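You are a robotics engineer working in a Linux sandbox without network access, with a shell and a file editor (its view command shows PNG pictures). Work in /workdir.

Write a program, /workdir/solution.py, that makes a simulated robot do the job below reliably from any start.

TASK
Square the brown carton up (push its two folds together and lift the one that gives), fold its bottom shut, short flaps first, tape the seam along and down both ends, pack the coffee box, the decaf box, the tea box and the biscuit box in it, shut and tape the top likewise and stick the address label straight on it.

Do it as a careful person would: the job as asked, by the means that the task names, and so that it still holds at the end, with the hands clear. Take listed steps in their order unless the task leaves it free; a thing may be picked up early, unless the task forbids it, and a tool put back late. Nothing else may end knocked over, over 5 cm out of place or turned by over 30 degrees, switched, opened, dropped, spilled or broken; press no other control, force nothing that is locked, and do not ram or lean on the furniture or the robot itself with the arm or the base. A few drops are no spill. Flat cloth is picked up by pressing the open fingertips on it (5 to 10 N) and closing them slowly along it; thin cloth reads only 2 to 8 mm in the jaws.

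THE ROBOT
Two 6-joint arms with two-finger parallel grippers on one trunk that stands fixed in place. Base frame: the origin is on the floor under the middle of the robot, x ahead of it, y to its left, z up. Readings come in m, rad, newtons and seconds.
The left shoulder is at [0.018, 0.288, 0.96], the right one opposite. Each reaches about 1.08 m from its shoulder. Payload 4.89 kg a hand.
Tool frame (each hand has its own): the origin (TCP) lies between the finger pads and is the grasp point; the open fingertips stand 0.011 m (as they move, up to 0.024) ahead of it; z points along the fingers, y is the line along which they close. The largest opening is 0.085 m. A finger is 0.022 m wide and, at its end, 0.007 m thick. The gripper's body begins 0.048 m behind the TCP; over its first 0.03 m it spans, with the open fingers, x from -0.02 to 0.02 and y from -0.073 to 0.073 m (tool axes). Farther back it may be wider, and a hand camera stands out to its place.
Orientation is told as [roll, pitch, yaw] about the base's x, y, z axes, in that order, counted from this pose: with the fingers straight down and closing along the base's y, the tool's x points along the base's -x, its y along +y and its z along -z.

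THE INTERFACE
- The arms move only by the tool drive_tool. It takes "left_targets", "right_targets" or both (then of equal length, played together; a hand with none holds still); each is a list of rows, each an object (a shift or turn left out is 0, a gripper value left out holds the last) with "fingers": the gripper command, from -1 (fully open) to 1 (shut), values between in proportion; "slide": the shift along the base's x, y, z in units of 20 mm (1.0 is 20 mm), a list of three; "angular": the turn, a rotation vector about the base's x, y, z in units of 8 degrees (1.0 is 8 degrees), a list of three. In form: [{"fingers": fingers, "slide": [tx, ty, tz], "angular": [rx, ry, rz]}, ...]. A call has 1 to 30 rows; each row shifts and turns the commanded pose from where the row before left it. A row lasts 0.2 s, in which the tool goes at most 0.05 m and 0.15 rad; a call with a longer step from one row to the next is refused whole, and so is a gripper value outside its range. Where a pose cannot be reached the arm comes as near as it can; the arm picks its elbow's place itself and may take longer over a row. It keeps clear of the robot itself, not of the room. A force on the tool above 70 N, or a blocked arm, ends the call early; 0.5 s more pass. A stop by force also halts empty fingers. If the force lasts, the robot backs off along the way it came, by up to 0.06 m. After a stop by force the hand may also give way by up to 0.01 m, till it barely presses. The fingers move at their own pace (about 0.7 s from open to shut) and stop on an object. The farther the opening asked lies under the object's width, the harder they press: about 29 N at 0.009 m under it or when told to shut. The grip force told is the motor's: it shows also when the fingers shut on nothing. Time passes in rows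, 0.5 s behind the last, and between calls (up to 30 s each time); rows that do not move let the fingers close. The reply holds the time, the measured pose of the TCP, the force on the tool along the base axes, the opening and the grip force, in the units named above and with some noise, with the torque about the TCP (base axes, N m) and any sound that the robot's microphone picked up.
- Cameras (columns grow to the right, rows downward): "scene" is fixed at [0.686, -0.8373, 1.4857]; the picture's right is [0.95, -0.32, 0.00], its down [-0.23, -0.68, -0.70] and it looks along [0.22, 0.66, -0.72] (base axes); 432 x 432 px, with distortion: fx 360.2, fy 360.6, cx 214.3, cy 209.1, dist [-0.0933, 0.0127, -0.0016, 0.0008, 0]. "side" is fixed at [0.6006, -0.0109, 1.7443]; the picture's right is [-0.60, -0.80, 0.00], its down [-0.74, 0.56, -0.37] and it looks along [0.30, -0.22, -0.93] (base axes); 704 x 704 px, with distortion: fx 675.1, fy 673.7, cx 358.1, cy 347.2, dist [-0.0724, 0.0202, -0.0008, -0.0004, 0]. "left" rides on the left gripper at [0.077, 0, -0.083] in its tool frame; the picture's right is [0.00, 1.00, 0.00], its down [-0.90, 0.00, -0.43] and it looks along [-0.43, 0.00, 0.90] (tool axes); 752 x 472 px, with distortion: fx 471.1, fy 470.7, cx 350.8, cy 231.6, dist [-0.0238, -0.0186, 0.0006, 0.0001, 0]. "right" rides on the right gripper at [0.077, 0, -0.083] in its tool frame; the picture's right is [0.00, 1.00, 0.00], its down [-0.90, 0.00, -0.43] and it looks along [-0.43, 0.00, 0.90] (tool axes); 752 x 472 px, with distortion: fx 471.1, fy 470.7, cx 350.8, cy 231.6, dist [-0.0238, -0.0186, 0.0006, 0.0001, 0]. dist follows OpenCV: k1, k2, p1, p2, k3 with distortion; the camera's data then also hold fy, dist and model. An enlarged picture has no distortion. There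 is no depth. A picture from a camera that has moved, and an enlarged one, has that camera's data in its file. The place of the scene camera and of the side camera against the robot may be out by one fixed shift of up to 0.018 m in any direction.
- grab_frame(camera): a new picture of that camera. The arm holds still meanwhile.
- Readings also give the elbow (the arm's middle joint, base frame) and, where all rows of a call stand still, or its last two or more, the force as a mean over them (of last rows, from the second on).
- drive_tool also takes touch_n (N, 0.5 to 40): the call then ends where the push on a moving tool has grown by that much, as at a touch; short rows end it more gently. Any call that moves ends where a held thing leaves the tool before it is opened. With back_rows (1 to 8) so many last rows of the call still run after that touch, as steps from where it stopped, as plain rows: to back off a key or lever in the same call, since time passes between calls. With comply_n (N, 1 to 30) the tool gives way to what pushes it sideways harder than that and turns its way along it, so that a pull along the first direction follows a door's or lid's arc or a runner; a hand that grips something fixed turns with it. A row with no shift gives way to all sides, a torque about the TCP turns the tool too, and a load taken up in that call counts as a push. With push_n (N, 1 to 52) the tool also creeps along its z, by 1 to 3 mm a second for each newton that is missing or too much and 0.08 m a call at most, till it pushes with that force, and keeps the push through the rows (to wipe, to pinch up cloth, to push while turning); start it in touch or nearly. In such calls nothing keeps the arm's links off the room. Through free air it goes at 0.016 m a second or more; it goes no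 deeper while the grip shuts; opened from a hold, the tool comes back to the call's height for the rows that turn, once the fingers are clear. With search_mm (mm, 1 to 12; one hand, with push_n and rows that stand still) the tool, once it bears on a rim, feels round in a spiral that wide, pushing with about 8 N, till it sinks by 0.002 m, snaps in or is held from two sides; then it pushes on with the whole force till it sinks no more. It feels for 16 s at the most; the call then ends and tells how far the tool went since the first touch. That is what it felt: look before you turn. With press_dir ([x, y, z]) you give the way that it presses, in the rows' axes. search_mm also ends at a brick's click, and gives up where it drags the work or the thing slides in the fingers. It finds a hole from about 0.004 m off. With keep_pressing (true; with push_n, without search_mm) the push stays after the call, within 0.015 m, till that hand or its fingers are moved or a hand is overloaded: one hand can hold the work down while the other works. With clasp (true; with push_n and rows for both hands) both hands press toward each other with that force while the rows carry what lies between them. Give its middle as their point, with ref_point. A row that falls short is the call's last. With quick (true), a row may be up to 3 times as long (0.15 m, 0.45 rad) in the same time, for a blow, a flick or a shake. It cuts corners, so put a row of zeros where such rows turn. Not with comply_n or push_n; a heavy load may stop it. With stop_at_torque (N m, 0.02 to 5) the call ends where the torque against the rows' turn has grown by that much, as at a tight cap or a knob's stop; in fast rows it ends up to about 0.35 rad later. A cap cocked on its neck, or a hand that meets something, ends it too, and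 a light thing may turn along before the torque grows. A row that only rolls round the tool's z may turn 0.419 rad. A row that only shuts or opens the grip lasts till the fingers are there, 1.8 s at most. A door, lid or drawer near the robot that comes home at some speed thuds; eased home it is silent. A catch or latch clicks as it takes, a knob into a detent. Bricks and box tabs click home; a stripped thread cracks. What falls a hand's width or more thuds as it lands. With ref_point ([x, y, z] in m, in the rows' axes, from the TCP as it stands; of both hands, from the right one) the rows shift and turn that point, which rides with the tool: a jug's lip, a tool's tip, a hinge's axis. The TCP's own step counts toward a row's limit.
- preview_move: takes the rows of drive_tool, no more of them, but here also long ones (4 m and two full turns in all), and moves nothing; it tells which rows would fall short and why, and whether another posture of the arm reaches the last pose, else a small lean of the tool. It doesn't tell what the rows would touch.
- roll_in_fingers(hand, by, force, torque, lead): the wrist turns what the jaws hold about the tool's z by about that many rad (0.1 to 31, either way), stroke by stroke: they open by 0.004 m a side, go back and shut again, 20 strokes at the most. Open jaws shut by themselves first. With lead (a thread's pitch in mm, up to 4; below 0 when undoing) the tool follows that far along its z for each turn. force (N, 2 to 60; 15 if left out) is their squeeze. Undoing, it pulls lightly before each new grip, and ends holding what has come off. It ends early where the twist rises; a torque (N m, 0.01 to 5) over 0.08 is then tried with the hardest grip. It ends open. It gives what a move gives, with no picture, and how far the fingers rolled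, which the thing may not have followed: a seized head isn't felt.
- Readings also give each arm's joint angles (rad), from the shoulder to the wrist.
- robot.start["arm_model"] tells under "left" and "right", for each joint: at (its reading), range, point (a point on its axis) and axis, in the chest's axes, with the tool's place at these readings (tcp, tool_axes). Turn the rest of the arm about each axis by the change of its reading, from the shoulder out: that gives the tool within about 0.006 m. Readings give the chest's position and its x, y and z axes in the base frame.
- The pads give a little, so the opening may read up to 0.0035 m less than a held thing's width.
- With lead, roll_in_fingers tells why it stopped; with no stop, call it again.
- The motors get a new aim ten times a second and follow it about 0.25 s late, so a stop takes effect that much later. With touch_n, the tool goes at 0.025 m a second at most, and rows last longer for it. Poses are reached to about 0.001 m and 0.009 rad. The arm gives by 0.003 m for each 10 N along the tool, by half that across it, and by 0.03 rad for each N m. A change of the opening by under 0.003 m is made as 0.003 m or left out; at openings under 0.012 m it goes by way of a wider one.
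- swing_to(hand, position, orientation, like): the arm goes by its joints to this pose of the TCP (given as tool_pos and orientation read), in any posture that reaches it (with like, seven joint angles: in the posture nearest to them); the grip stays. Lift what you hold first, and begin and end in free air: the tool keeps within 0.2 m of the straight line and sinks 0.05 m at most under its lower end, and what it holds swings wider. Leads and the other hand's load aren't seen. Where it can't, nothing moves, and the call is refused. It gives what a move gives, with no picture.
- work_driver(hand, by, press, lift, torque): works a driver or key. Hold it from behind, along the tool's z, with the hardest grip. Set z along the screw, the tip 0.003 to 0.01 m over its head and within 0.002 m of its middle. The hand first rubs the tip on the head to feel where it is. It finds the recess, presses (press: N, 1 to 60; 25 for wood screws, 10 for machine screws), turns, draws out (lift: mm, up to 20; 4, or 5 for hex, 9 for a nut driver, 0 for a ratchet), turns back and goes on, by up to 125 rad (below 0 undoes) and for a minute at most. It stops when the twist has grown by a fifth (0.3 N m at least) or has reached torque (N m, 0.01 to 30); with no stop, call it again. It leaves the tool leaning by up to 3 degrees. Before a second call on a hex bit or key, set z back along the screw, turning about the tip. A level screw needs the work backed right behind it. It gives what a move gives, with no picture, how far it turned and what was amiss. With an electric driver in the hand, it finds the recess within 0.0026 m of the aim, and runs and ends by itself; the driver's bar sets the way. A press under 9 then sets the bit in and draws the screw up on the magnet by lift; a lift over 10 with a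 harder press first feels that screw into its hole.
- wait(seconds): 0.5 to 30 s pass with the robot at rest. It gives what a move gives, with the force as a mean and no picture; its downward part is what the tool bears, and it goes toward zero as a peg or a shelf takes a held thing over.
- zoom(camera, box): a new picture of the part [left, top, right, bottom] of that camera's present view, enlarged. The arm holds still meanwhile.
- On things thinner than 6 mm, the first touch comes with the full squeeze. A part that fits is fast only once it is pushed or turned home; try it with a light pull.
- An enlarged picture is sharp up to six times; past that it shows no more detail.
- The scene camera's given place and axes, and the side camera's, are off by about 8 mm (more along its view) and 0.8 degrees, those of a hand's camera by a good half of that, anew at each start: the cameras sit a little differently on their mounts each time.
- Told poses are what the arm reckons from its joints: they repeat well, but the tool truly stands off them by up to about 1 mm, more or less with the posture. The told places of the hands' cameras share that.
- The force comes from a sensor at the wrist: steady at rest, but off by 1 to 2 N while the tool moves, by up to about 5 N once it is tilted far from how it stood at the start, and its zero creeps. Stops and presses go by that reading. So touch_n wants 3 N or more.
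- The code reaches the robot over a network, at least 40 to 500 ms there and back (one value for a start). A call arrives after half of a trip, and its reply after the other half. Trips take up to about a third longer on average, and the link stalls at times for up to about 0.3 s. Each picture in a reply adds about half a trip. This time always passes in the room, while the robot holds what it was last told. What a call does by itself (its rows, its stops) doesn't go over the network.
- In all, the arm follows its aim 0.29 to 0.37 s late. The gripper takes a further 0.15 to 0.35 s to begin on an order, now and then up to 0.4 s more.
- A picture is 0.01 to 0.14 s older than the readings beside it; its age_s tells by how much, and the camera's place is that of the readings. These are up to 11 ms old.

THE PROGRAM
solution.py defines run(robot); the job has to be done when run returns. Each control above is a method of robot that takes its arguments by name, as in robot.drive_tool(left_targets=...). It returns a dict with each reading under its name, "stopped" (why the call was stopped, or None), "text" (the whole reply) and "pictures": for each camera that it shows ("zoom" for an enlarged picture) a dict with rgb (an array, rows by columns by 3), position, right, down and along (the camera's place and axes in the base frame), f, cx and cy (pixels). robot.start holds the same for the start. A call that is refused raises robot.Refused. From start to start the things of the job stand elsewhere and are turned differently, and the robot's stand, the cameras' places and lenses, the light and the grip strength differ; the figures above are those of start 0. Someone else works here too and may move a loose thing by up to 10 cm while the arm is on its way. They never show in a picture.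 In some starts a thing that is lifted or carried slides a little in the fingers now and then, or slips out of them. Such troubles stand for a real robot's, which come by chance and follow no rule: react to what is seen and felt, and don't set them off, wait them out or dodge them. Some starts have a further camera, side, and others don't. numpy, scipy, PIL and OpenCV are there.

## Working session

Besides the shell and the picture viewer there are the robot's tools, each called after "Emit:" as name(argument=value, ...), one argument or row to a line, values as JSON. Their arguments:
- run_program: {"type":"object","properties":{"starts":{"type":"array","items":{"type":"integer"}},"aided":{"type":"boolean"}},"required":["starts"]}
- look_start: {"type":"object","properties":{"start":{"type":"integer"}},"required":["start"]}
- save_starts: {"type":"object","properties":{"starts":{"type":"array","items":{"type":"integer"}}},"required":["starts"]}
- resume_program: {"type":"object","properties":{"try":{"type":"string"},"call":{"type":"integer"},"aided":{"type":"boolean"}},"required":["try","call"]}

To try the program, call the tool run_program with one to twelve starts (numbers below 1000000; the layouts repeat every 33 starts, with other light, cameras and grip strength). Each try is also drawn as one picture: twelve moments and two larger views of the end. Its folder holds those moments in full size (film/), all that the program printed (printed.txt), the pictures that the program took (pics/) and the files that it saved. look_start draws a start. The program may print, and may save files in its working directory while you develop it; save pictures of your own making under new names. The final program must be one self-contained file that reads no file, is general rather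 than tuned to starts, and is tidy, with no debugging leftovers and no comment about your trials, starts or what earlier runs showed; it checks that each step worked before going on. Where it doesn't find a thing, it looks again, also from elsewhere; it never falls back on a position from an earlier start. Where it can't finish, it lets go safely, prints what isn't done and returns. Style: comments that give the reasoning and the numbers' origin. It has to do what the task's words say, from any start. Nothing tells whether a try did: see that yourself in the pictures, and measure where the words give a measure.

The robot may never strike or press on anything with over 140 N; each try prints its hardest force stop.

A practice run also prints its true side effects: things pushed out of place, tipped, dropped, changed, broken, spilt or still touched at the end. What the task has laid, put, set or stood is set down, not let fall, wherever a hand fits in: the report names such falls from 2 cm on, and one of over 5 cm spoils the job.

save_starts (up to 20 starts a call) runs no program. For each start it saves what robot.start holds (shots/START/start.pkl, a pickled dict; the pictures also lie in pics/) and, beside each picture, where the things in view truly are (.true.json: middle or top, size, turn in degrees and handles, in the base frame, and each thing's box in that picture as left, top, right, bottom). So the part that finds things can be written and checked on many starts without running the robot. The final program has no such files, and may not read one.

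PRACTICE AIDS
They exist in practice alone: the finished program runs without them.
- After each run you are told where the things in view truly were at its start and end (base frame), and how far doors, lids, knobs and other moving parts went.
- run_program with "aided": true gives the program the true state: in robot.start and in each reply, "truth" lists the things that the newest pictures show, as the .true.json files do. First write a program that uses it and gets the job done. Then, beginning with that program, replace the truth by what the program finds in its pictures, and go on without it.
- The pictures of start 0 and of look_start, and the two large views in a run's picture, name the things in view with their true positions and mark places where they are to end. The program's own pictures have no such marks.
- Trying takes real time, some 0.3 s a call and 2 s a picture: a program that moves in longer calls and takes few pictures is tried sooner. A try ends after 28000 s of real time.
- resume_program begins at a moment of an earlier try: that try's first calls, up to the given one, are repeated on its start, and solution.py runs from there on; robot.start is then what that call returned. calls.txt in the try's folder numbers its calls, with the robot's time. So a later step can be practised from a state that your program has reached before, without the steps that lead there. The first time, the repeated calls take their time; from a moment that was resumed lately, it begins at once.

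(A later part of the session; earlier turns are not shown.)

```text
truly, at the end (base frame, m): brown carton middle [0.508, -0.2, 0.866], turned -67.0 degrees; coffee box middle [0.541, 0.083, 0.761], turned 0.0 degrees; brown carton inside top [0.579, -0.169, 0.911], turned -67.0 degrees; decaf box middle [0.56, 0.195, 0.761], turned 26.0 degrees; tea box middle [0.694, 0.021, 0.76], turned -78.0 degrees; biscuit box middle [0.718, 0.171, 0.759], turned 57.0 degrees; address label middle [0.833, 0.07, 0.815], turned -90.0 degrees; brown carton front bottom flap middle [0.534, -0.189, 0.943], turned to 46.7 degrees (shut 90.0, open 0.0); brown carton right bottom flap middle [0.609, -0.238, 0.915], turned to 87.3 degrees (shut 90.0, open 0.0); brown carton right wall middle [0.623, -0.273, 0.866], turned to 89.1 degrees (shut 90.0, open 0.0); brown carton back bottom flap middle [0.626, -0.151, 0.945], turned to 44.2 degrees (shut 90.0, open 0.0); brown carton left bottom flap middle [0.549, -0.103, 0.915], turned to 87.4 degrees (shut 90.0, open 0.0); brown carton right top flap middle [0.623, -0.273, 0.782], turned to -0.0 degrees (shut 90.0, open 0.0); brown carton back wall middle [0.65, -0.141, 0.866], turned to 90.9 degrees (shut 90.0, open 0.0); brown carton front top flap middle [0.509, -0.199, 0.778], turned to 1.1 degrees (shut 90.0, open 0.0)
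truly, parts that move: brown carton front bottom flap turns from 90 (shut) to 0 (open) degrees: 0 at the start, 0 to 90.3 on the way, 46.7 at the end; brown carton left bottom flap turns from 90 (shut) to 0 (open) degrees: 0 at the start, 0 to 125.6 on the way, 87.4 at the end; brown carton back bottom flap turns from 90 (shut) to 0 (open) degrees: 0 at the start, -0.4 to 85.4 on the way, 44.2 at the end; brown carton right bottom flap turns from 90 (shut) to 0 (open) degrees: -0 at the start, -0 to 127 on the way, 87.3 at the end; brown carton left wall turns from 90 (shut) to 0 (open) degrees: 2 at the start, 2 to 97.2 on the way, 89.1 at the end; brown carton back wall turns from 90 (shut) to 0 (open) degrees: 178 at the start, 82.8 to 178 on the way, 90.9 at the end; brown carton right wall turns from 90 (shut) to 0 (open) degrees: 2 at the start, 2 to 97.2 on the way, 89.1 at the end; brown carton left top flap turns from 90 (shut) to 0 (open) degrees: 0 at the start, 0 to 0 on the way, 0 at the end
Could not shut and tape the bottom: the right hand has lost what it carried.
Could not recover: the tape gun is not to be seen.
Could not recover: the tape gun is not to be seen.
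Could not shut and tape the bottom: the tape gun is not to be seen.
Could not shut and tape the bottom: the tape gun could not be picked up.
Could not shut and tape the bottom: the tape gun is not to be seen.
Could not shut and tape the bottom: the tape gun is not to be seen.
Could not shut and tape the bottom: the tape gun could not be picked up.
Could not shut and tape the bottom: the tape gun could not be picked up.
Not done: shut and tape the bottom; lay it on its side; stand it upright; pack the boxes; shut and tape the top; stick the label on.

start 58: the program ran to its end; ended at 983 s after 365 calls; force stops 0; side effects: none; picture: runs/055_start58/film.png
truly, at the start (base frame, m): brown carton middle [0.746, -0.197, 0.742], turned -85.0 degrees; coffee box middle [0.64, 0.007, 0.761], turned -83.0 degrees; brown carton inside top [0.702, -0.201, 0.818], turned -85.0 degrees; decaf box middle [0.644, 0.165, 0.761], turned 28.0 degrees; tea box middle [0.804, 0.045, 0.76], turned 138.0 degrees; biscuit box middle [0.822, 0.189, 0.759], turned -38.0 degrees; address label middle [0.926, 0.067, 0.815], turned -89.0 degrees; brown carton back bottom flap middle [0.67, -0.354, 0.751], turned to 0.0 degrees (shut 90.0, open 0.0); brown carton front bottom flap middle [0.657, -0.204, 0.742], turned to 0.0 degrees (shut 90.0, open 0.0); brown carton left bottom flap middle [0.658, -0.169, 0.748], turned to 0.0 degrees (shut 90.0, open 0.0); brown carton back wall middle [0.758, -0.346, 0.751], turned to 178.0 degrees (shut 90.0, open 0.0); brown carton left wall middle [0.743, -0.162, 0.748], turned to 2.0 degrees (shut 90.0, open 0.0); brown carton back top flap middle [0.847, -0.339, 0.751], turned to 0.0 degrees (shut 90.0, open 0.0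); brown carton front top flap middle [0.834, -0.19, 0.742], turned to 0.0 degrees (shut 90.0, open 0.0); brown carton left top flap middle [0.828, -0.155, 0.748], turned to 0.0 degrees (shut 90.0, open 0.0); red tape gun middle [0.801, -0.593, 0.769], turned 13.0 degrees
truly, at the end (base frame, m): brown carton middle [0.749, -0.149, 0.792], turned -70.0 degrees; coffee box middle [0.656, -0.126, 0.768], turned 109.0 degrees; brown carton inside top [0.676, -0.175, 0.748], turned -70.0 degrees; decaf box middle [0.691, -0.223, 0.768], turned -70.0 degrees; tea box middle [0.655, -0.129, 0.809], turned -70.0 degrees; biscuit box middle [0.691, -0.224, 0.808], turned -70.0 degrees; address label middle [0.643, -0.192, 0.845], turned -160.0 degrees; brown carton back top flap middle [0.64, -0.19, 0.843], turned to 90.1 degrees (shut 90.0, open 0.0); brown carton right top flap middle [0.701, -0.245, 0.839], turned to 89.8 degrees (shut 90.0, open 0.0); brown carton back wall middle [0.604, -0.203, 0.792], turned to 90.7 degrees (shut 90.0, open 0.0)
truly, parts that move: brown carton back bottom flap turns from 90 (shut) to 0 (open) degrees: 0 at the start, -0.5 to 90.3 on the way, 90 at the end; brown carton front bottom flap turns from 90 (shut) to 0 (open) degrees: 0 at the start, 0 to 90.3 on the way, 90 at the end; brown carton left bottom flap turns from 90 (shut) to 0 (open) degrees: 0 at the start, 0 to 131.1 on the way, 89.7 at the end; brown carton back wall turns from 90 (shut) to 0 (open) degrees: 178 at the start, 82.2 to 178 on the way, 90.7 at the end; brown carton left wall turns from 90 (shut) to 0 (open) degrees: 2 at the start, 2 to 97.8 on the way, 89.3 at the end; brown carton back top flap turns from 90 (shut) to 0 (open) degrees: 0 at the start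, 0 to 90.3 on the way, 90.1 at the end; brown carton front top flap turns from 90 (shut) to 0 (open) degrees: 0 at the start, -0.1 to 90.3 on the way, 90.1 at the end; brown carton left top flap turns from 90 (shut) to 0 (open) degrees: 0 at the start, 0 to 90 on the way, 89.8 at the end
All steps are done.

start 63: the program ran to its end; ended at 1040 s after 372 calls; force stops 0; side effects: none; picture: runs/055_start63/film.png
truly, at the start (base frame, m): brown carton middle [0.747, -0.149, 0.742], turned -93.0 degrees; coffee box middle [0.591, 0.032, 0.761], turned -3.0 degrees; brown carton inside top [0.702, -0.147, 0.818], turned -93.0 degrees; decaf box middle [0.634, 0.266, 0.761], turned -28.0 degrees; tea box middle [0.714, 0.084, 0.76], turned -52.0 degrees; biscuit box middle [0.754, 0.231, 0.759], turned -113.0 degrees; address label middle [0.89, 0.166, 0.815], turned -76.0 degrees; brown carton back wall middle [0.74, -0.299, 0.751], turned to 178.0 degrees (shut 90.0, open 0.0); brown carton back bottom flap middle [0.651, -0.294, 0.751], turned to 0.0 degrees (shut 90.0, open 0.0); brown carton front bottom flap middle [0.658, -0.145, 0.742], turned to 0.0 degrees (shut 90.0, open 0.0); brown carton left wall middle [0.749, -0.114, 0.748], turned to 2.0 degrees (shut 90.0, open 0.0); brown carton left bottom flap middle [0.664, -0.11, 0.748], turned to 0.0 degrees (shut 90.0, open 0.0); brown carton back top flap middle [0.828, -0.303, 0.751], turned to 0.0 degrees (shut 90.0, open 0.0); brown carton front top flap middle [0.836, -0.153, 0.742], turned to 0.0 degrees (shut 90.0, open 0.0); brown carton left top flap middle [0.833, -0.118, 0.748], turned to 0.0 degrees (shut 90.0, open 0.0); red tape gun middle [0.716, -0.528,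 0.769], turned 7.0 degrees
truly, at the end (base frame, m): brown carton middle [0.704, -0.108, 0.793], turned -71.0 degrees; coffee box middle [0.615, -0.089, 0.768], turned 110.0 degrees; brown carton inside top [0.631, -0.133, 0.748], turned -71.0 degrees; decaf box middle [0.648, -0.186, 0.768], turned -70.0 degrees; tea box middle [0.615, -0.09, 0.809], turned 110.0 degrees; biscuit box middle [0.646, -0.183, 0.808], turned -71.0 degrees; address label middle [0.596, -0.152, 0.845], turned -161.0 degrees; brown carton right top flap middle [0.655, -0.204, 0.839], turned to 89.8 degrees (shut 90.0, open 0.0); brown carton back top flap middle [0.595, -0.147, 0.843], turned to 90.1 degrees (shut 90.0, open 0.0); brown carton right wall middle [0.668, -0.24, 0.792], turned to 89.4 degrees (shut 90.0, open 0.0); brown carton back wall middle [0.559, -0.16, 0.792], turned to 90.6 degrees (shut 90.0, open 0.0)
truly, parts that move: brown carton back wall turns from 90 (shut) to 0 (open) degrees: 178 at the start, 82.5 to 178 on the way, 90.6 at the end; brown carton back bottom flap turns from 90 (shut) to 0 (open) degrees: 0 at the start, -0.5 to 90.3 on the way, 90 at the end; brown carton front bottom flap turns from 90 (shut) to 0 (open) degrees: 0 at the start, -0.1 to 90.3 on the way, 90 at the end; brown carton left wall turns from 90 (shut) to 0 (open) degrees: 2 at the start, 2 to 97.5 on the way, 89.4 at the end; brown carton left bottom flap turns from 90 (shut) to 0 (open) degrees: 0 at the start, 0 to 129.1 on the way, 89.7 at the end; brown carton back top flap turns from 90 (shut) to 0 (open) degrees: 0 at the start, 0 to 90.3 on the way, 90.1 at the end; brown carton front top flap turns from 90 (shut) to 0 (open) degrees: 0 at the start, -0.1 to 90.3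 on the way, 90.1 at the end; brown carton left top flap turns from 90 (shut) to 0 (open) degrees: 0 at the start, 0 to 90 on the way, 89.8 at the end
All steps are done.

start 64: the program ran to its end; ended at 2762 s after 998 calls; force stops 0; side effects: none; picture: runs/055_start64/film.png
truly, at the start (base frame, m): brown carton middle [0.695, -0.137, 0.742], turned -59.0 degrees; coffee box middle [0.623, 0.073, 0.761], turned 168.0 degrees; brown carton inside top [0.657, -0.16, 0.818], turned -59.0 degrees; decaf box middle [0.741, 0.125, 0.761], turned -8.0 degrees; tea box middle [0.93, 0.021, 0.76], turned -4.0 degrees; biscuit box middle [0.655, 0.258, 0.759], turned -53.0 degrees; address label middle [0.872, 0.167, 0.815], turned -101.0 degrees; brown carton back bottom flap middle [0.697, -0.312, 0.751], turned to 0.0 degrees (shut 90.0, open 0.0); brown carton right bottom flap middle [0.718, -0.34, 0.744], turned to -0.0 degrees (shut 90.0, open 0.0); brown carton front bottom flap middle [0.619, -0.183, 0.742], turned to 0.0 degrees (shut 90.0, open 0.0); brown carton back wall middle [0.773, -0.266, 0.751], turned to 178.0 degrees (shut 90.0, open 0.0); brown carton left bottom flap middle [0.604, -0.151, 0.748], turned to 0.0 degrees (shut 90.0, open 0.0); brown carton left wall middle [0.677, -0.107, 0.748], turned to 2.0 degrees (shut 90.0, open 0.0); brown carton back top flap middle [0.849, -0.22, 0.751], turned to 0.0 degrees (shut 90.0, open 0.0); brown carton front top flap middle [0.771, -0.091, 0.742], turned to 0.0 degrees (shut 90.0, open 0.0); brown carton left top flap middle [0.75, -0.063, 0.748], turned to 0.0 degrees (shut 90.0, open 0.0)
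truly, at the end (base frame, m): brown carton middle [0.7, -0.098, 0.793], turned -70.0 degrees; coffee box middle [0.611, -0.081, 0.768], turned -70.0 degrees; brown carton inside top [0.628, -0.125, 0.748], turned -70.0 degrees; decaf box middle [0.646, -0.172, 0.768], turned -69.0 degrees; tea box middle [0.613, -0.083, 0.809], turned 111.0 degrees; biscuit box middle [0.647, -0.172, 0.808], turned -70.0 degrees; address label middle [0.592, -0.141, 0.845], turned -161.0 degrees; brown carton right top flap middle [0.654, -0.195, 0.839], turned to 89.8 degrees (shut 90.0, open 0.0); brown carton back top flap middle [0.593, -0.14, 0.843], turned to 90.1 degrees (shut 90.0, open 0.0); brown carton right wall middle [0.668, -0.23, 0.792], turned to 89.1 degrees (shut 90.0, open 0.0)
truly, parts that move: brown carton back bottom flap turns from 90 (shut) to 0 (open) degrees: 0 at the start, -0.5 to 90.3 on the way, 89.9 at the end; brown carton right bottom flap turns from 90 (shut) to 0 (open) degrees: -0 at the start, -0 to 130.3 on the way, 89.7 at the end; brown carton front bottom flap turns from 90 (shut) to 0 (open) degrees: 0 at the start, -0.1 to 90.3 on the way, 89.9 at the end; brown carton back wall turns from 90 (shut) to 0 (open) degrees: 178 at the start, 66 to 178 on the way, 90.9 at the end; brown carton left bottom flap turns from 90 (shut) to 0 (open) degrees: 0 at the start, 0 to 124.3 on the way, 89.7 at the end; brown carton left wall turns from 90 (shut) to 0 (open) degrees: 2 at the start, 2 to 114 on the way, 89.1 at the end; brown carton back top flap turns from 90 (shut) to 0 (open) degrees: 0 at the start, 0 to 90.3 on the way, 90.1 at the end; brown carton front top flap turns from 90 (shut) to 0 (open) degrees: 0 at the start, -0.5 to 90.3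 on the way, 90.1 at the end
Could not pack the boxes: the tea box could not be packed.
Could not pack the boxes: the tea box could not be packed.
Could not pack the boxes: the tea box could not be packed.
All steps are done.

start 92: the program ran to its end; ended at 1114 s after 391 calls; force stops 0; side effects: none; picture: runs/055_start92/film.png
truly, at the start (base frame, m): brown carton middle [0.607, -0.28, 0.742], turned -84.0 degrees; coffee box middle [0.623, -0.093, 0.761], turned -140.0 degrees; brown carton inside top [0.563, -0.284, 0.818], turned -84.0 degrees; decaf box middle [0.634, 0.051, 0.761], turned 128.0 degrees; tea box middle [0.694, 0.16, 0.76], turned 168.0 degrees; biscuit box middle [0.885, 0.056, 0.759], turned 180.0 degrees; address label middle [0.877, -0.06, 0.815], turned -111.0 degrees; brown carton back wall middle [0.621, -0.429, 0.751], turned to 178.0 degrees (shut 90.0, open 0.0); brown carton back bottom flap middle [0.533, -0.437, 0.751], turned to 0.0 degrees (shut 90.0, open 0.0); brown carton back top flap middle [0.71, -0.42, 0.751], turned to 0.0 degrees (shut 90.0, open 0.0); red tape gun middle [0.676, -0.693, 0.769], turned 16.0 degrees; brown carton front bottom flap middle [0.518, -0.288, 0.742], turned to 0.0 degrees (shut 90.0, open 0.0); brown carton front top flap middle [0.695, -0.271, 0.742], turned to 0.0 degrees (shut 90.0, open 0.0); brown carton left wall middle [0.603, -0.245, 0.748], turned to 2.0 degrees (shut 90.0, open 0.0); brown carton left bottom flap middle [0.519, -0.253, 0.748], turned to 0.0 degrees (shut 90.0, open 0.0); label feeder middle [0.88, -0.061, 0.777], turned -111.0 degrees
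truly, at the end (base frame, m): brown carton middle [0.656, -0.168, 0.792], turned -71.0 degrees; coffee box middle [0.565, -0.147, 0.768], turned -71.0 degrees; brown carton inside top [0.584, -0.193, 0.748], turned -71.0 degrees; decaf box middle [0.599, -0.243, 0.768], turned 109.0 degrees; tea box middle [0.567, -0.147, 0.809], turned -71.0 degrees; biscuit box middle [0.6, -0.241, 0.808], turned 109.0 degrees; address label middle [0.55, -0.21, 0.845], turned -161.0 degrees; brown carton right top flap middle [0.608, -0.264, 0.839], turned to 89.8 degrees (shut 90.0, open 0.0); brown carton back top flap middle [0.548, -0.208, 0.843], turned to 90.1 degrees (shut 90.0, open 0.0); brown carton right wall middle [0.621, -0.3, 0.792], turned to 89.0 degrees (shut 90.0, open 0.0); brown carton back wall middle [0.512, -0.221, 0.792], turned to 91.0 degrees (shut 90.0, open 0.0); brown carton front top flap middle [0.62, -0.181, 0.843], turned to 90.1 degrees (shut 90.0, open 0.0); brown carton left top flap middle [0.56, -0.125, 0.839], turned to 89.8 degrees (shut 90.0, open 0.0)
truly, parts that move: brown carton back wall turns from 90 (shut) to 0 (open) degrees: 178 at the start, 69.8 to 178 on the way, 91 at the end; brown carton back bottom flap turns from 90 (shut) to 0 (open) degrees: 0 at the start, -0.6 to 90.3 on the way, 90 at the end; brown carton back top flap turns from 90 (shut) to 0 (open) degrees: 0 at the start, 0 to 90.3 on the way, 90.1 at the end; brown carton front bottom flap turns from 90 (shut) to 0 (open) degrees: 0 at the start, -0.1 to 90.3 on the way, 90 at the end; brown carton front top flap turns from 90 (shut) to 0 (open) degrees: 0 at the start, -0.2 to 90.3 on the way, 90.1 at the end; brown carton left wall turns from 90 (shut)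 to 0 (open) degrees: 2 at the start, 2 to 110.2 on the way, 89 at the end; brown carton left bottom flap turns from 90 (shut) to 0 (open) degrees: 0 at the start, 0 to 127.3 on the way, 89.7 at the end; brown carton left top flap turns from 90 (shut) to 0 (open) degrees: 0 at the start, 0 to 90 on the way, 89.8 at the end
All steps are done.

start 98: the program ran to its end; ended at 1044 s after 380 calls; force stops 0; side effects: none; picture: runs/055_start98/film.png
truly, at the start (base frame, m): brown carton middle [0.724, -0.235, 0.742], turned -79.0 degrees; coffee box middle [0.917, 0.077, 0.761], turned -87.0 degrees; brown carton inside top [0.68, -0.243, 0.818], turned -79.0 degrees; decaf box middle [0.731, 0.104, 0.761], turned 114.0 degrees; tea box middle [0.904, -0.082, 0.76], turned 56.0 degrees; biscuit box middle [0.732, -0.044, 0.759], turned 60.0 degrees; address label middle [1.036, -0.046, 0.815], turned -111.0 degrees; brown carton back bottom flap middle [0.666, -0.399, 0.751], turned to 0.0 degrees (shut 90.0, open 0.0); brown carton back wall middle [0.753, -0.382, 0.751], turned to 178.0 degrees (shut 90.0, open 0.0); brown carton right bottom flap middle [0.676, -0.433, 0.744], turned to -0.0 degrees (shut 90.0, open 0.0); brown carton front bottom flap middle [0.636, -0.252, 0.742], turned to 0.0 degrees (shut 90.0, open 0.0); brown carton left bottom flap middle [0.633, -0.217, 0.748], turned to 0.0 degrees (shut 90.0, open 0.0); brown carton back top flap middle [0.84, -0.364, 0.751], turned to 0.0 degrees (shut 90.0, open 0.0); brown carton left wall middle [0.717, -0.2, 0.748], turned to 2.0 degrees (shut 90.0, open 0.0); brown carton front top flap middle [0.811, -0.217, 0.742], turned to 0.0 degrees (shut 90.0, open 0.0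); brown carton left top flap middle [0.8, -0.183, 0.748], turned to 0.0 degrees (shut 90.0, open 0.0)
truly, at the end (base frame, m): brown carton middle [0.801, -0.09, 0.793], turned -69.0 degrees; coffee box middle [0.71, -0.071, 0.768], turned 110.0 degrees; brown carton inside top [0.729, -0.117, 0.748], turned -69.0 degrees; decaf box middle [0.746, -0.167, 0.768], turned 110.0 degrees; tea box middle [0.711, -0.071, 0.809], turned 110.0 degrees; biscuit box middle [0.747, -0.166, 0.808], turned 110.0 degrees; address label middle [0.696, -0.135, 0.845], turned -160.0 degrees
truly, parts that move: brown carton back bottom flap turns from 90 (shut) to 0 (open) degrees: 0 at the start, -0.5 to 90.3 on the way, 90 at the end; brown carton back wall turns from 90 (shut) to 0 (open) degrees: 178 at the start, 68.1 to 178 on the way, 91 at the end; brown carton right bottom flap turns from 90 (shut) to 0 (open) degrees: -0 at the start, -0 to 127.6 on the way, 89.7 at the end; brown carton front bottom flap turns from 90 (shut) to 0 (open) degrees: 0 at the start, 0 to 90.3 on the way, 90 at the end; brown carton left bottom flap turns from 90 (shut) to 0 (open) degrees: 0 at the start, 0 to 123.9 on the way, 89.7 at the end; brown carton back top flap turns from 90 (shut) to 0 (open) degrees: 0 at the start, 0 to 90.3 on the way, 90.1 at the end; brown carton left wall turns from 90 (shut) to 0 (open) degrees: 2 at the start, 2 to 111.9 on the way, 89 at the end; brown carton front top flap turns from 90 (shut) to 0 (open) degrees: 0 at the start, 0 to 90.3 on the way, 90.1 at the end
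All steps are done.
```

```bash
cd /workdir && ls runs/055_start57 | head -20 && wc -l runs/055_start57/log.txt && grep -n '!!!' runs/055_start57/log.txt runs/055_start64/log.txt | cut -c1-200; cat dev/sum
```

```text
calls.txt
film
film.png
log.txt
pics
printed.txt
solution.py
state_0.pkl
state_1.pkl
state_2.pkl
truths.pkl
792 runs/055_start57/log.txt
runs/055_start57/log.txt:134:!!! Could not shut and tape the bottom: the right hand has lost what it carried. <lambda>:1879>seal:1770>lay_tape:1709>travel:952>follow:311>_send:412
runs/055_start57/log.txt:162:!!! Could not recover: the tape gun is not to be seen. restore_gun:1661>find_gun:1046
runs/055_start57/log.txt:189:!!! Could not recover: the tape gun is not to be seen. restore_gun:1661>find_gun:1046
runs/055_start57/log.txt:354:!!! Could not shut and tape the bottom: the tape gun is not to be seen. <lambda>:1879>seal:1769>take_gun:1595>find_gun:1046
runs/055_start57/log.txt:468:!!! Could not shut and tape the bottom: the tape gun could not be picked up. <lambda>:1879>seal:1769>take_gun:1603
runs/055_start57/log.txt:504:!!! Could not shut and tape the bottom: the tape gun is not to be seen. <lambda>:1879>seal:1769>take_gun:1595>find_gun:1046
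runs/055_start57/log.txt:586:!!! Could not shut and tape the bottom: the tape gun is not to be seen. <lambda>:1879>seal:1769>take_gun:1595>find_gun:1046
runs/055_start57/log.txt:691:!!! Could not shut and tape the bottom: the tape gun could not be picked up. <lambda>:1879>seal:1769>take_gun:1603
runs/055_start57/log.txt:787:!!! Could not shut and tape the bottom: the tape gun could not be picked up. <lambda>:1879>seal:1769>take_gun:1603
runs/055_start57/log.txt:791:!!! Not done: shut and tape the bottom; lay it on its side; stand it upright; pack the boxes; shut and tape the top; stick the label on. 
runs/055_start64/log.txt:664:!!! Could not pack the boxes: the tea box could not be packed. pack:1296
runs/055_start64/log.txt:1024:!!! Could not pack the boxes: the tea box could not be packed. pack:1296
runs/055_start64/log.txt:1635:!!! Could not pack the boxes: the tea box could not be packed. pack:1296
runs/055_start64/log.txt:2005:!!! All steps are done. 
#!/bin/bash
# short account of the last N runs
for d in $(ls -d /workdir/runs/*/ | tail -${1:-1}); do echo "## $(basename $d)"; grep -E "^!!!|finished|taped|  label |Error|Traceback|thud|force limit|stopped in row.*(blocked|force on the tool is|above)" $d/log.txt | sed -E 's/ [LR]\[[^>]*>>/ >>/' | cut -c1-${W:-170} | head -${H:-25}; done
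```

View /workdir/runs/055_start57/film.png

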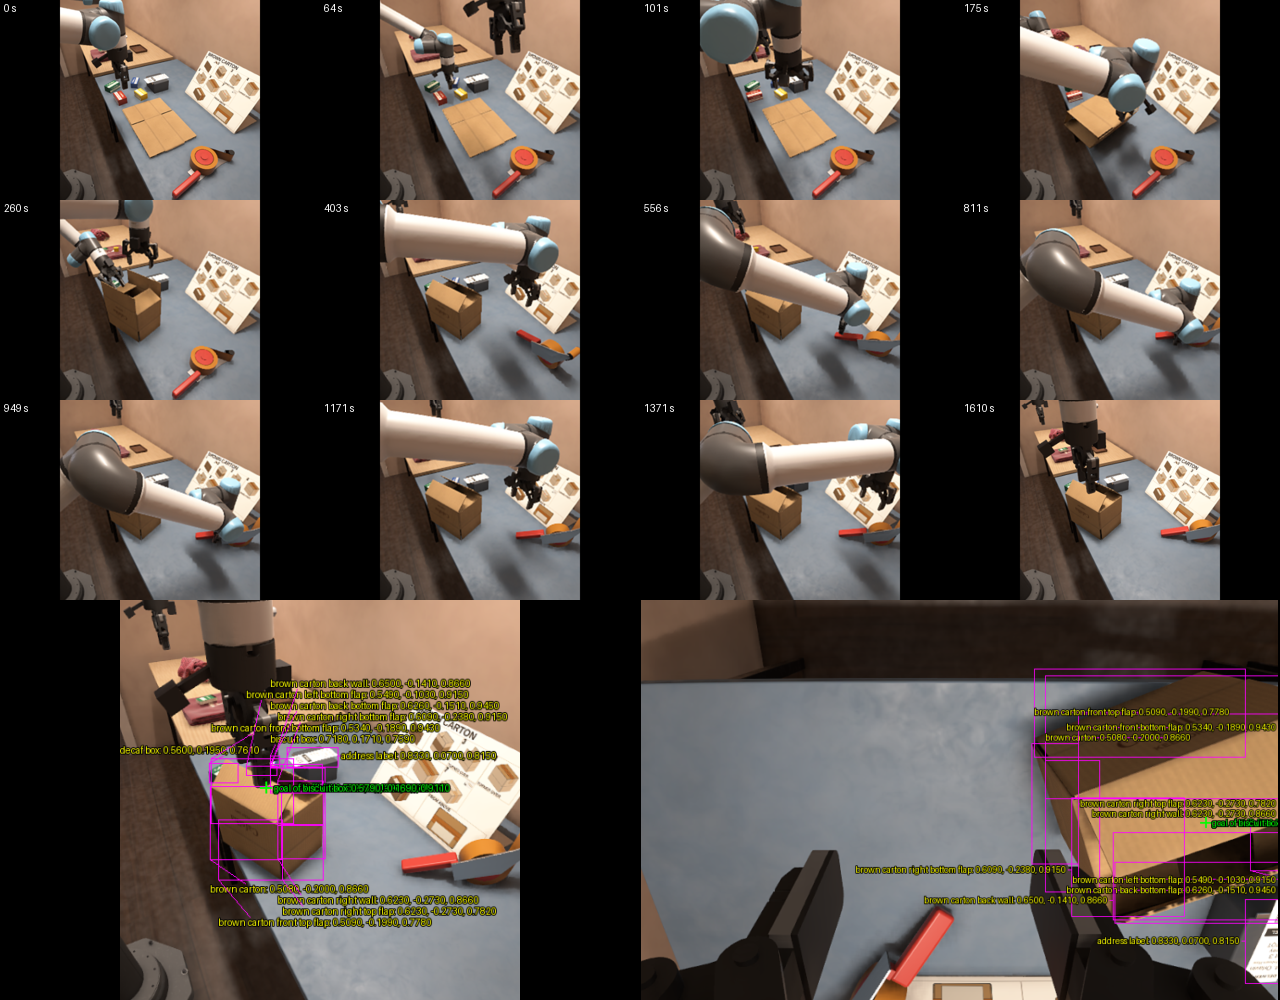

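```bash
cd /workdir && sed -n 122,200p runs/055_start57/log.txt | cut -c1-230; ls runs/055_start57/pics | wc -l; ls runs/055_start57/pics | grep png | tr '\n' ' ' | cut -c1-1500
```

```text
[104] t326 look>travel:952 R[472 -322 1178]e[0 1 0]F[-0 -0 -1]w85.3
[105] PIC right see_carton>look:976
   carton (0.568 -0.181 21.1) -> (0.579 -0.170 23.2) inverted [89. 88. 48. 48.] err -0,1,0.2 0.9 kbf=44 ktf=1 kw=91 fbf=47 ftf=1 lbf=87 ltf=0 lw=89 rbf=87 rtf=-0 rw=89
[106] t330 look>travel:952 R[628 -577 983]e[1 1 1]F[-1 0 0]w85.3
[107] PIC right find_gun>look:976
   find gun (0.606 -0.587 10.4) err -2,0,0.4 0.95 [126 22 43]
   find gun (0.605 -0.588 10.2) err -3,-0,0.2 0.82 [104 22 43]
[108] t334 grip_gun>travel:952 R[653 -578 833]e[0 1 1]F[-1 -0 1]w50.0
[109] t338 take_gun>grip_gun:1585 R[653 -579 773]e[1 0 0]F[-0 -1 0]w50.0
[110] t340 take>grip:334 R[653 -579 773]e[1 0 1]F[-1 -0 1]w22.1
[111] t346 seal>take_gun:1602 R[561 -576 895]e[1 0 1]F[-2 -2 -5]w22.1T[38 -5 5]
[112] t349 lay_tape>travel:952 R[616 -515 921]e[-39 -119 -83]F[-1 -2 -1]w0.0T[16 -20 11] >> stopped in row 13 (right hand): the held thing left the tool
!!! Could not shut and tape the bottom: the right hand has lost what it carried. <lambda>:1879>seal:1770>lay_tape:1709>travel:952>follow:311>_send:412
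[113] t353 recover>let_go:1892 R[596 -526 1081]e[0 -1 -0]F[-2 -2 -1]w0.0
[114] t357 let_go>rest:957 L[480 420 1150]e[-0 -0 -0]F[1 1 -1]w84.7
[115] t363 let_go>rest:957 R[480 -419 1150]e[0 1 -0]F[-0 0 -1]w0.0
[116] t366 look>travel:952 R[688 -514 982]e[0 1 0]F[-1 -0 0]w85.3
[117] PIC right find_gun>look:976
   find gun (0.829 -0.362 251.5) err 23,99,-20.5 0.47 [126 22 43]
   find gun (0.824 -0.453 109.8) err 19,7,17.8 0.94 [104 22 43]
[118] t370 look>travel:952 R[777 -406 981]e[-0 0 -1]F[-1 -0 -1]w85.3
[119] PIC right find_gun>look:976
   find gun (0.825 -0.458 289.0) err 20,3,17.0 0.47 [126 22 43]
   find gun (0.824 -0.460 279.0) err 19,0,7.0 0.58 [104 22 43]
[120] t373 look>travel:952 R[803 -509 982]e[0 0 -0]F[-0 -0 -0]w85.3
[121] PIC right find_gun>look:976
   find gun (0.830 -0.362 252.2) err 25,98,-19.8 0.3 [126 22 43]
   find gun (0.822 -0.454 100.5) err 17,6,8.5 0.7 [104 22 43]
[122] t377 look>travel:952 R[784 -404 981]e[-0 1 -0]F[-0 -0 0]w85.3
[123] PIC right find_gun>look:976
   find gun (0.826 -0.457 291.0) err 21,3,19.0 0.42 [126 22 43]
   find gun (0.824 -0.463 280.0) err 19,-3,8.0 0.54 [104 22 43]
[124] t382 look>travel:952 L[634 149 1214]e[0 -1 0]F[1 -1 -1]w84.7
[125] PIC left overview>look:976
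[126] t386 look>travel:952 R[633 -420 1214]e[-1 -0 -0]F[-1 -0 -0]w85.3
[127] PIC right overview>look:976
[128] t388 look>travel:952 R[629 -468 1224]e[-0 -0 0]F[-1 0 -0]w85.3
[129] PIC right overview>look:976
   find gun (0.840 -0.547 96.0) err 35,-87,4.0 0.39 [126 22 43]
   find gun (0.822 -0.460 280.0) err 17,0,8.0 0.85 [104 22 43]
!!! Could not recover: the tape gun is not to be seen. restore_gun:1661>find_gun:1046
[130] t394 let_go>rest:957 L[480 420 1150]e[0 -0 0]F[1 -1 -1]w84.7
[131] t396 let_go>rest:957 R[480 -420 1150]e[0 0 -0]F[-0 -1 0]w85.3
[132] t399 look>travel:952 R[687 -514 982]e[0 0 0]F[-1 -0 1]w85.3
[133] PIC right find_gun>look:976
   find gun (0.829 -0.361 252.0) err 24,99,-20.0 0.47 [126 22 43]
   find gun (0.823 -0.453 109.6) err 18,7,17.6 0.94 [104 22 43]
[134] t403 look>travel:952 R[777 -405 982]e[-0 1 -0]F[-1 -0 0]w85.3
[135] PIC right find_gun>look:976
   find gun (0.825 -0.458 289.0) err 20,2,17.0 0.46 [126 22 43]
   find gun (0.824 -0.462 279.8) err 19,-2,7.8 0.58 [104 22 43]
[136] t407 look>travel:952 R[804 -511 982]e[0 0 -0]F[-1 -0 -0]w85.3
[137] PIC right find_gun>look:976
   find gun (0.832 -0.363 251.0) err 26,97,-21.0 0.3 [126 22 43]
   find gun (0.823 -0.454 101.0) err 18,6,9.0 0.7 [104 22 43]
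[138] t410 look>travel:952 R[784 -405 981]e[-1 0 -0]F[-0 -1 -0]w85.3
[139] PIC right find_gun>look:976
   find gun (0.825 -0.457 292.0) err 20,3,20.0 0.42 [126 22 43]
   find gun (0.821 -0.457 96.0) err 16,3,4.0 0.55 [104 22 43]
[140] t416 look>travel:952 L[633 150 1215]e[-1 -0 1]F[1 -1 -1]w84.7
[141] PIC left overview>look:976
[142] t419 look>travel:952 R[633 -420 1214]e[-0 -0 -0]F[-0 0 0]w85.3
[143] PIC right overview>look:976
[144] t422 look>travel:952 R[629 -468 1224]e[-0 0 -0]F[-1 -1 -0]w85.3
[145] PIC right overview>look:976
   find gun (0.841 -0.547 96.5) err 36,-87,4.5 0.39 [126 22 43]
   find gun (0.822 -0.460 280.8) err 17,0,8.8 0.85 [104 22 43]
!!! Could not recover: the tape gun is not to be seen. restore_gun:1661>find_gun:1046
[146] t427 let_go>rest:957 L[480 421 1150]e[0 1 0]F[1 -1 -0]w84.7
[147] t430 let_go>rest:957 R[480 -420 1149]e[0 0 -1]F[-0 -0 -0]w85.3
[148] t433 look>travel:952 R[687 -515 982]e[0 0 -0]F[-0 -1 0]w85.3
[149] PIC right find_gun>look:976
   find gun (0.829 -0.361 251.8) err 24,99,-20.2 0.47 [126 22 43]
   find gun (0.828 -0.466 289.6) err 23,-6,17.6 0.85 [104 22 43]
[150] t437 look>travel:952 R[816 -514 982]e[-0 -0 0]F[-0 0 0]w85.3
[151] PIC right find_gun>look:976
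   find gun (0.835 -0.364 249.0) err 30,96,-23.0 0.29 [126 22 43]
   find gun (0.822 -0.454 100.0) err 17,6,8.0 0.67 [104 22 43]
[152] t441 look>travel:952 R[784 -405 981]e[-0 -0 -1]F[-1 -1 -0]w85.3
286
000_left.png 000_right.png 000_scene.png 000_side.png 002_left.png 005_left.png 008_right.png 013_right.png 017_left.png 020_right.png 022_right.png 030_left.png 044_left.png 047_right.png 059_left.png 062_right.png 083_left.png 085_right.png 096_left.png 098_right.png 100_left.png 102_right.png 135_left.png 137_right.png 139_right.png 151_right.png 153_right.png 155_right.png 157_right.png 160_left.png 162_right.png 164_right.png 168_right.png 171_right.png 173_right.png 175_right.png 177_left.png 179_right.png 181_right.png 186_right.png 188_right.png 190_right.png 192_left.png 194_right.png 197_right.png 199_right.png 207_right.png 209_right.png 211_right.png 219_right.png 227_right.png 229_right.png 231_right.png 238_left.png 241_right.png 243_right.png 251_right.png 258_right.png 260_right.png 270_right.png 272_right.png 280_right.png 282_right.png 292_right.png 294_left.png 296_right.png 298_right.png 300_right.png 302_right.png 304_right.png 310_left.png 312_right.png 314_right.png 324_right.png 326_left.png 328_right.png 330_right.png 332_right.png 334_right.png 344_right.png 353_right.png 355_left.png 358_right.png 360_right.png 362_right.png 364_right.png 373_right.png 375_right.png 378_right.png 387_right.png 399_left.png 401_right.png 403_right.png 413_right.png 415_right.png 417_right.png 419_right.png 424_left.png 426_right.png 428_right.png 430_right.png 433_right.png 442_right.png 452_right.png 454_left.png 456_right.png 458_right.png 460_right.png 462_right.p
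```

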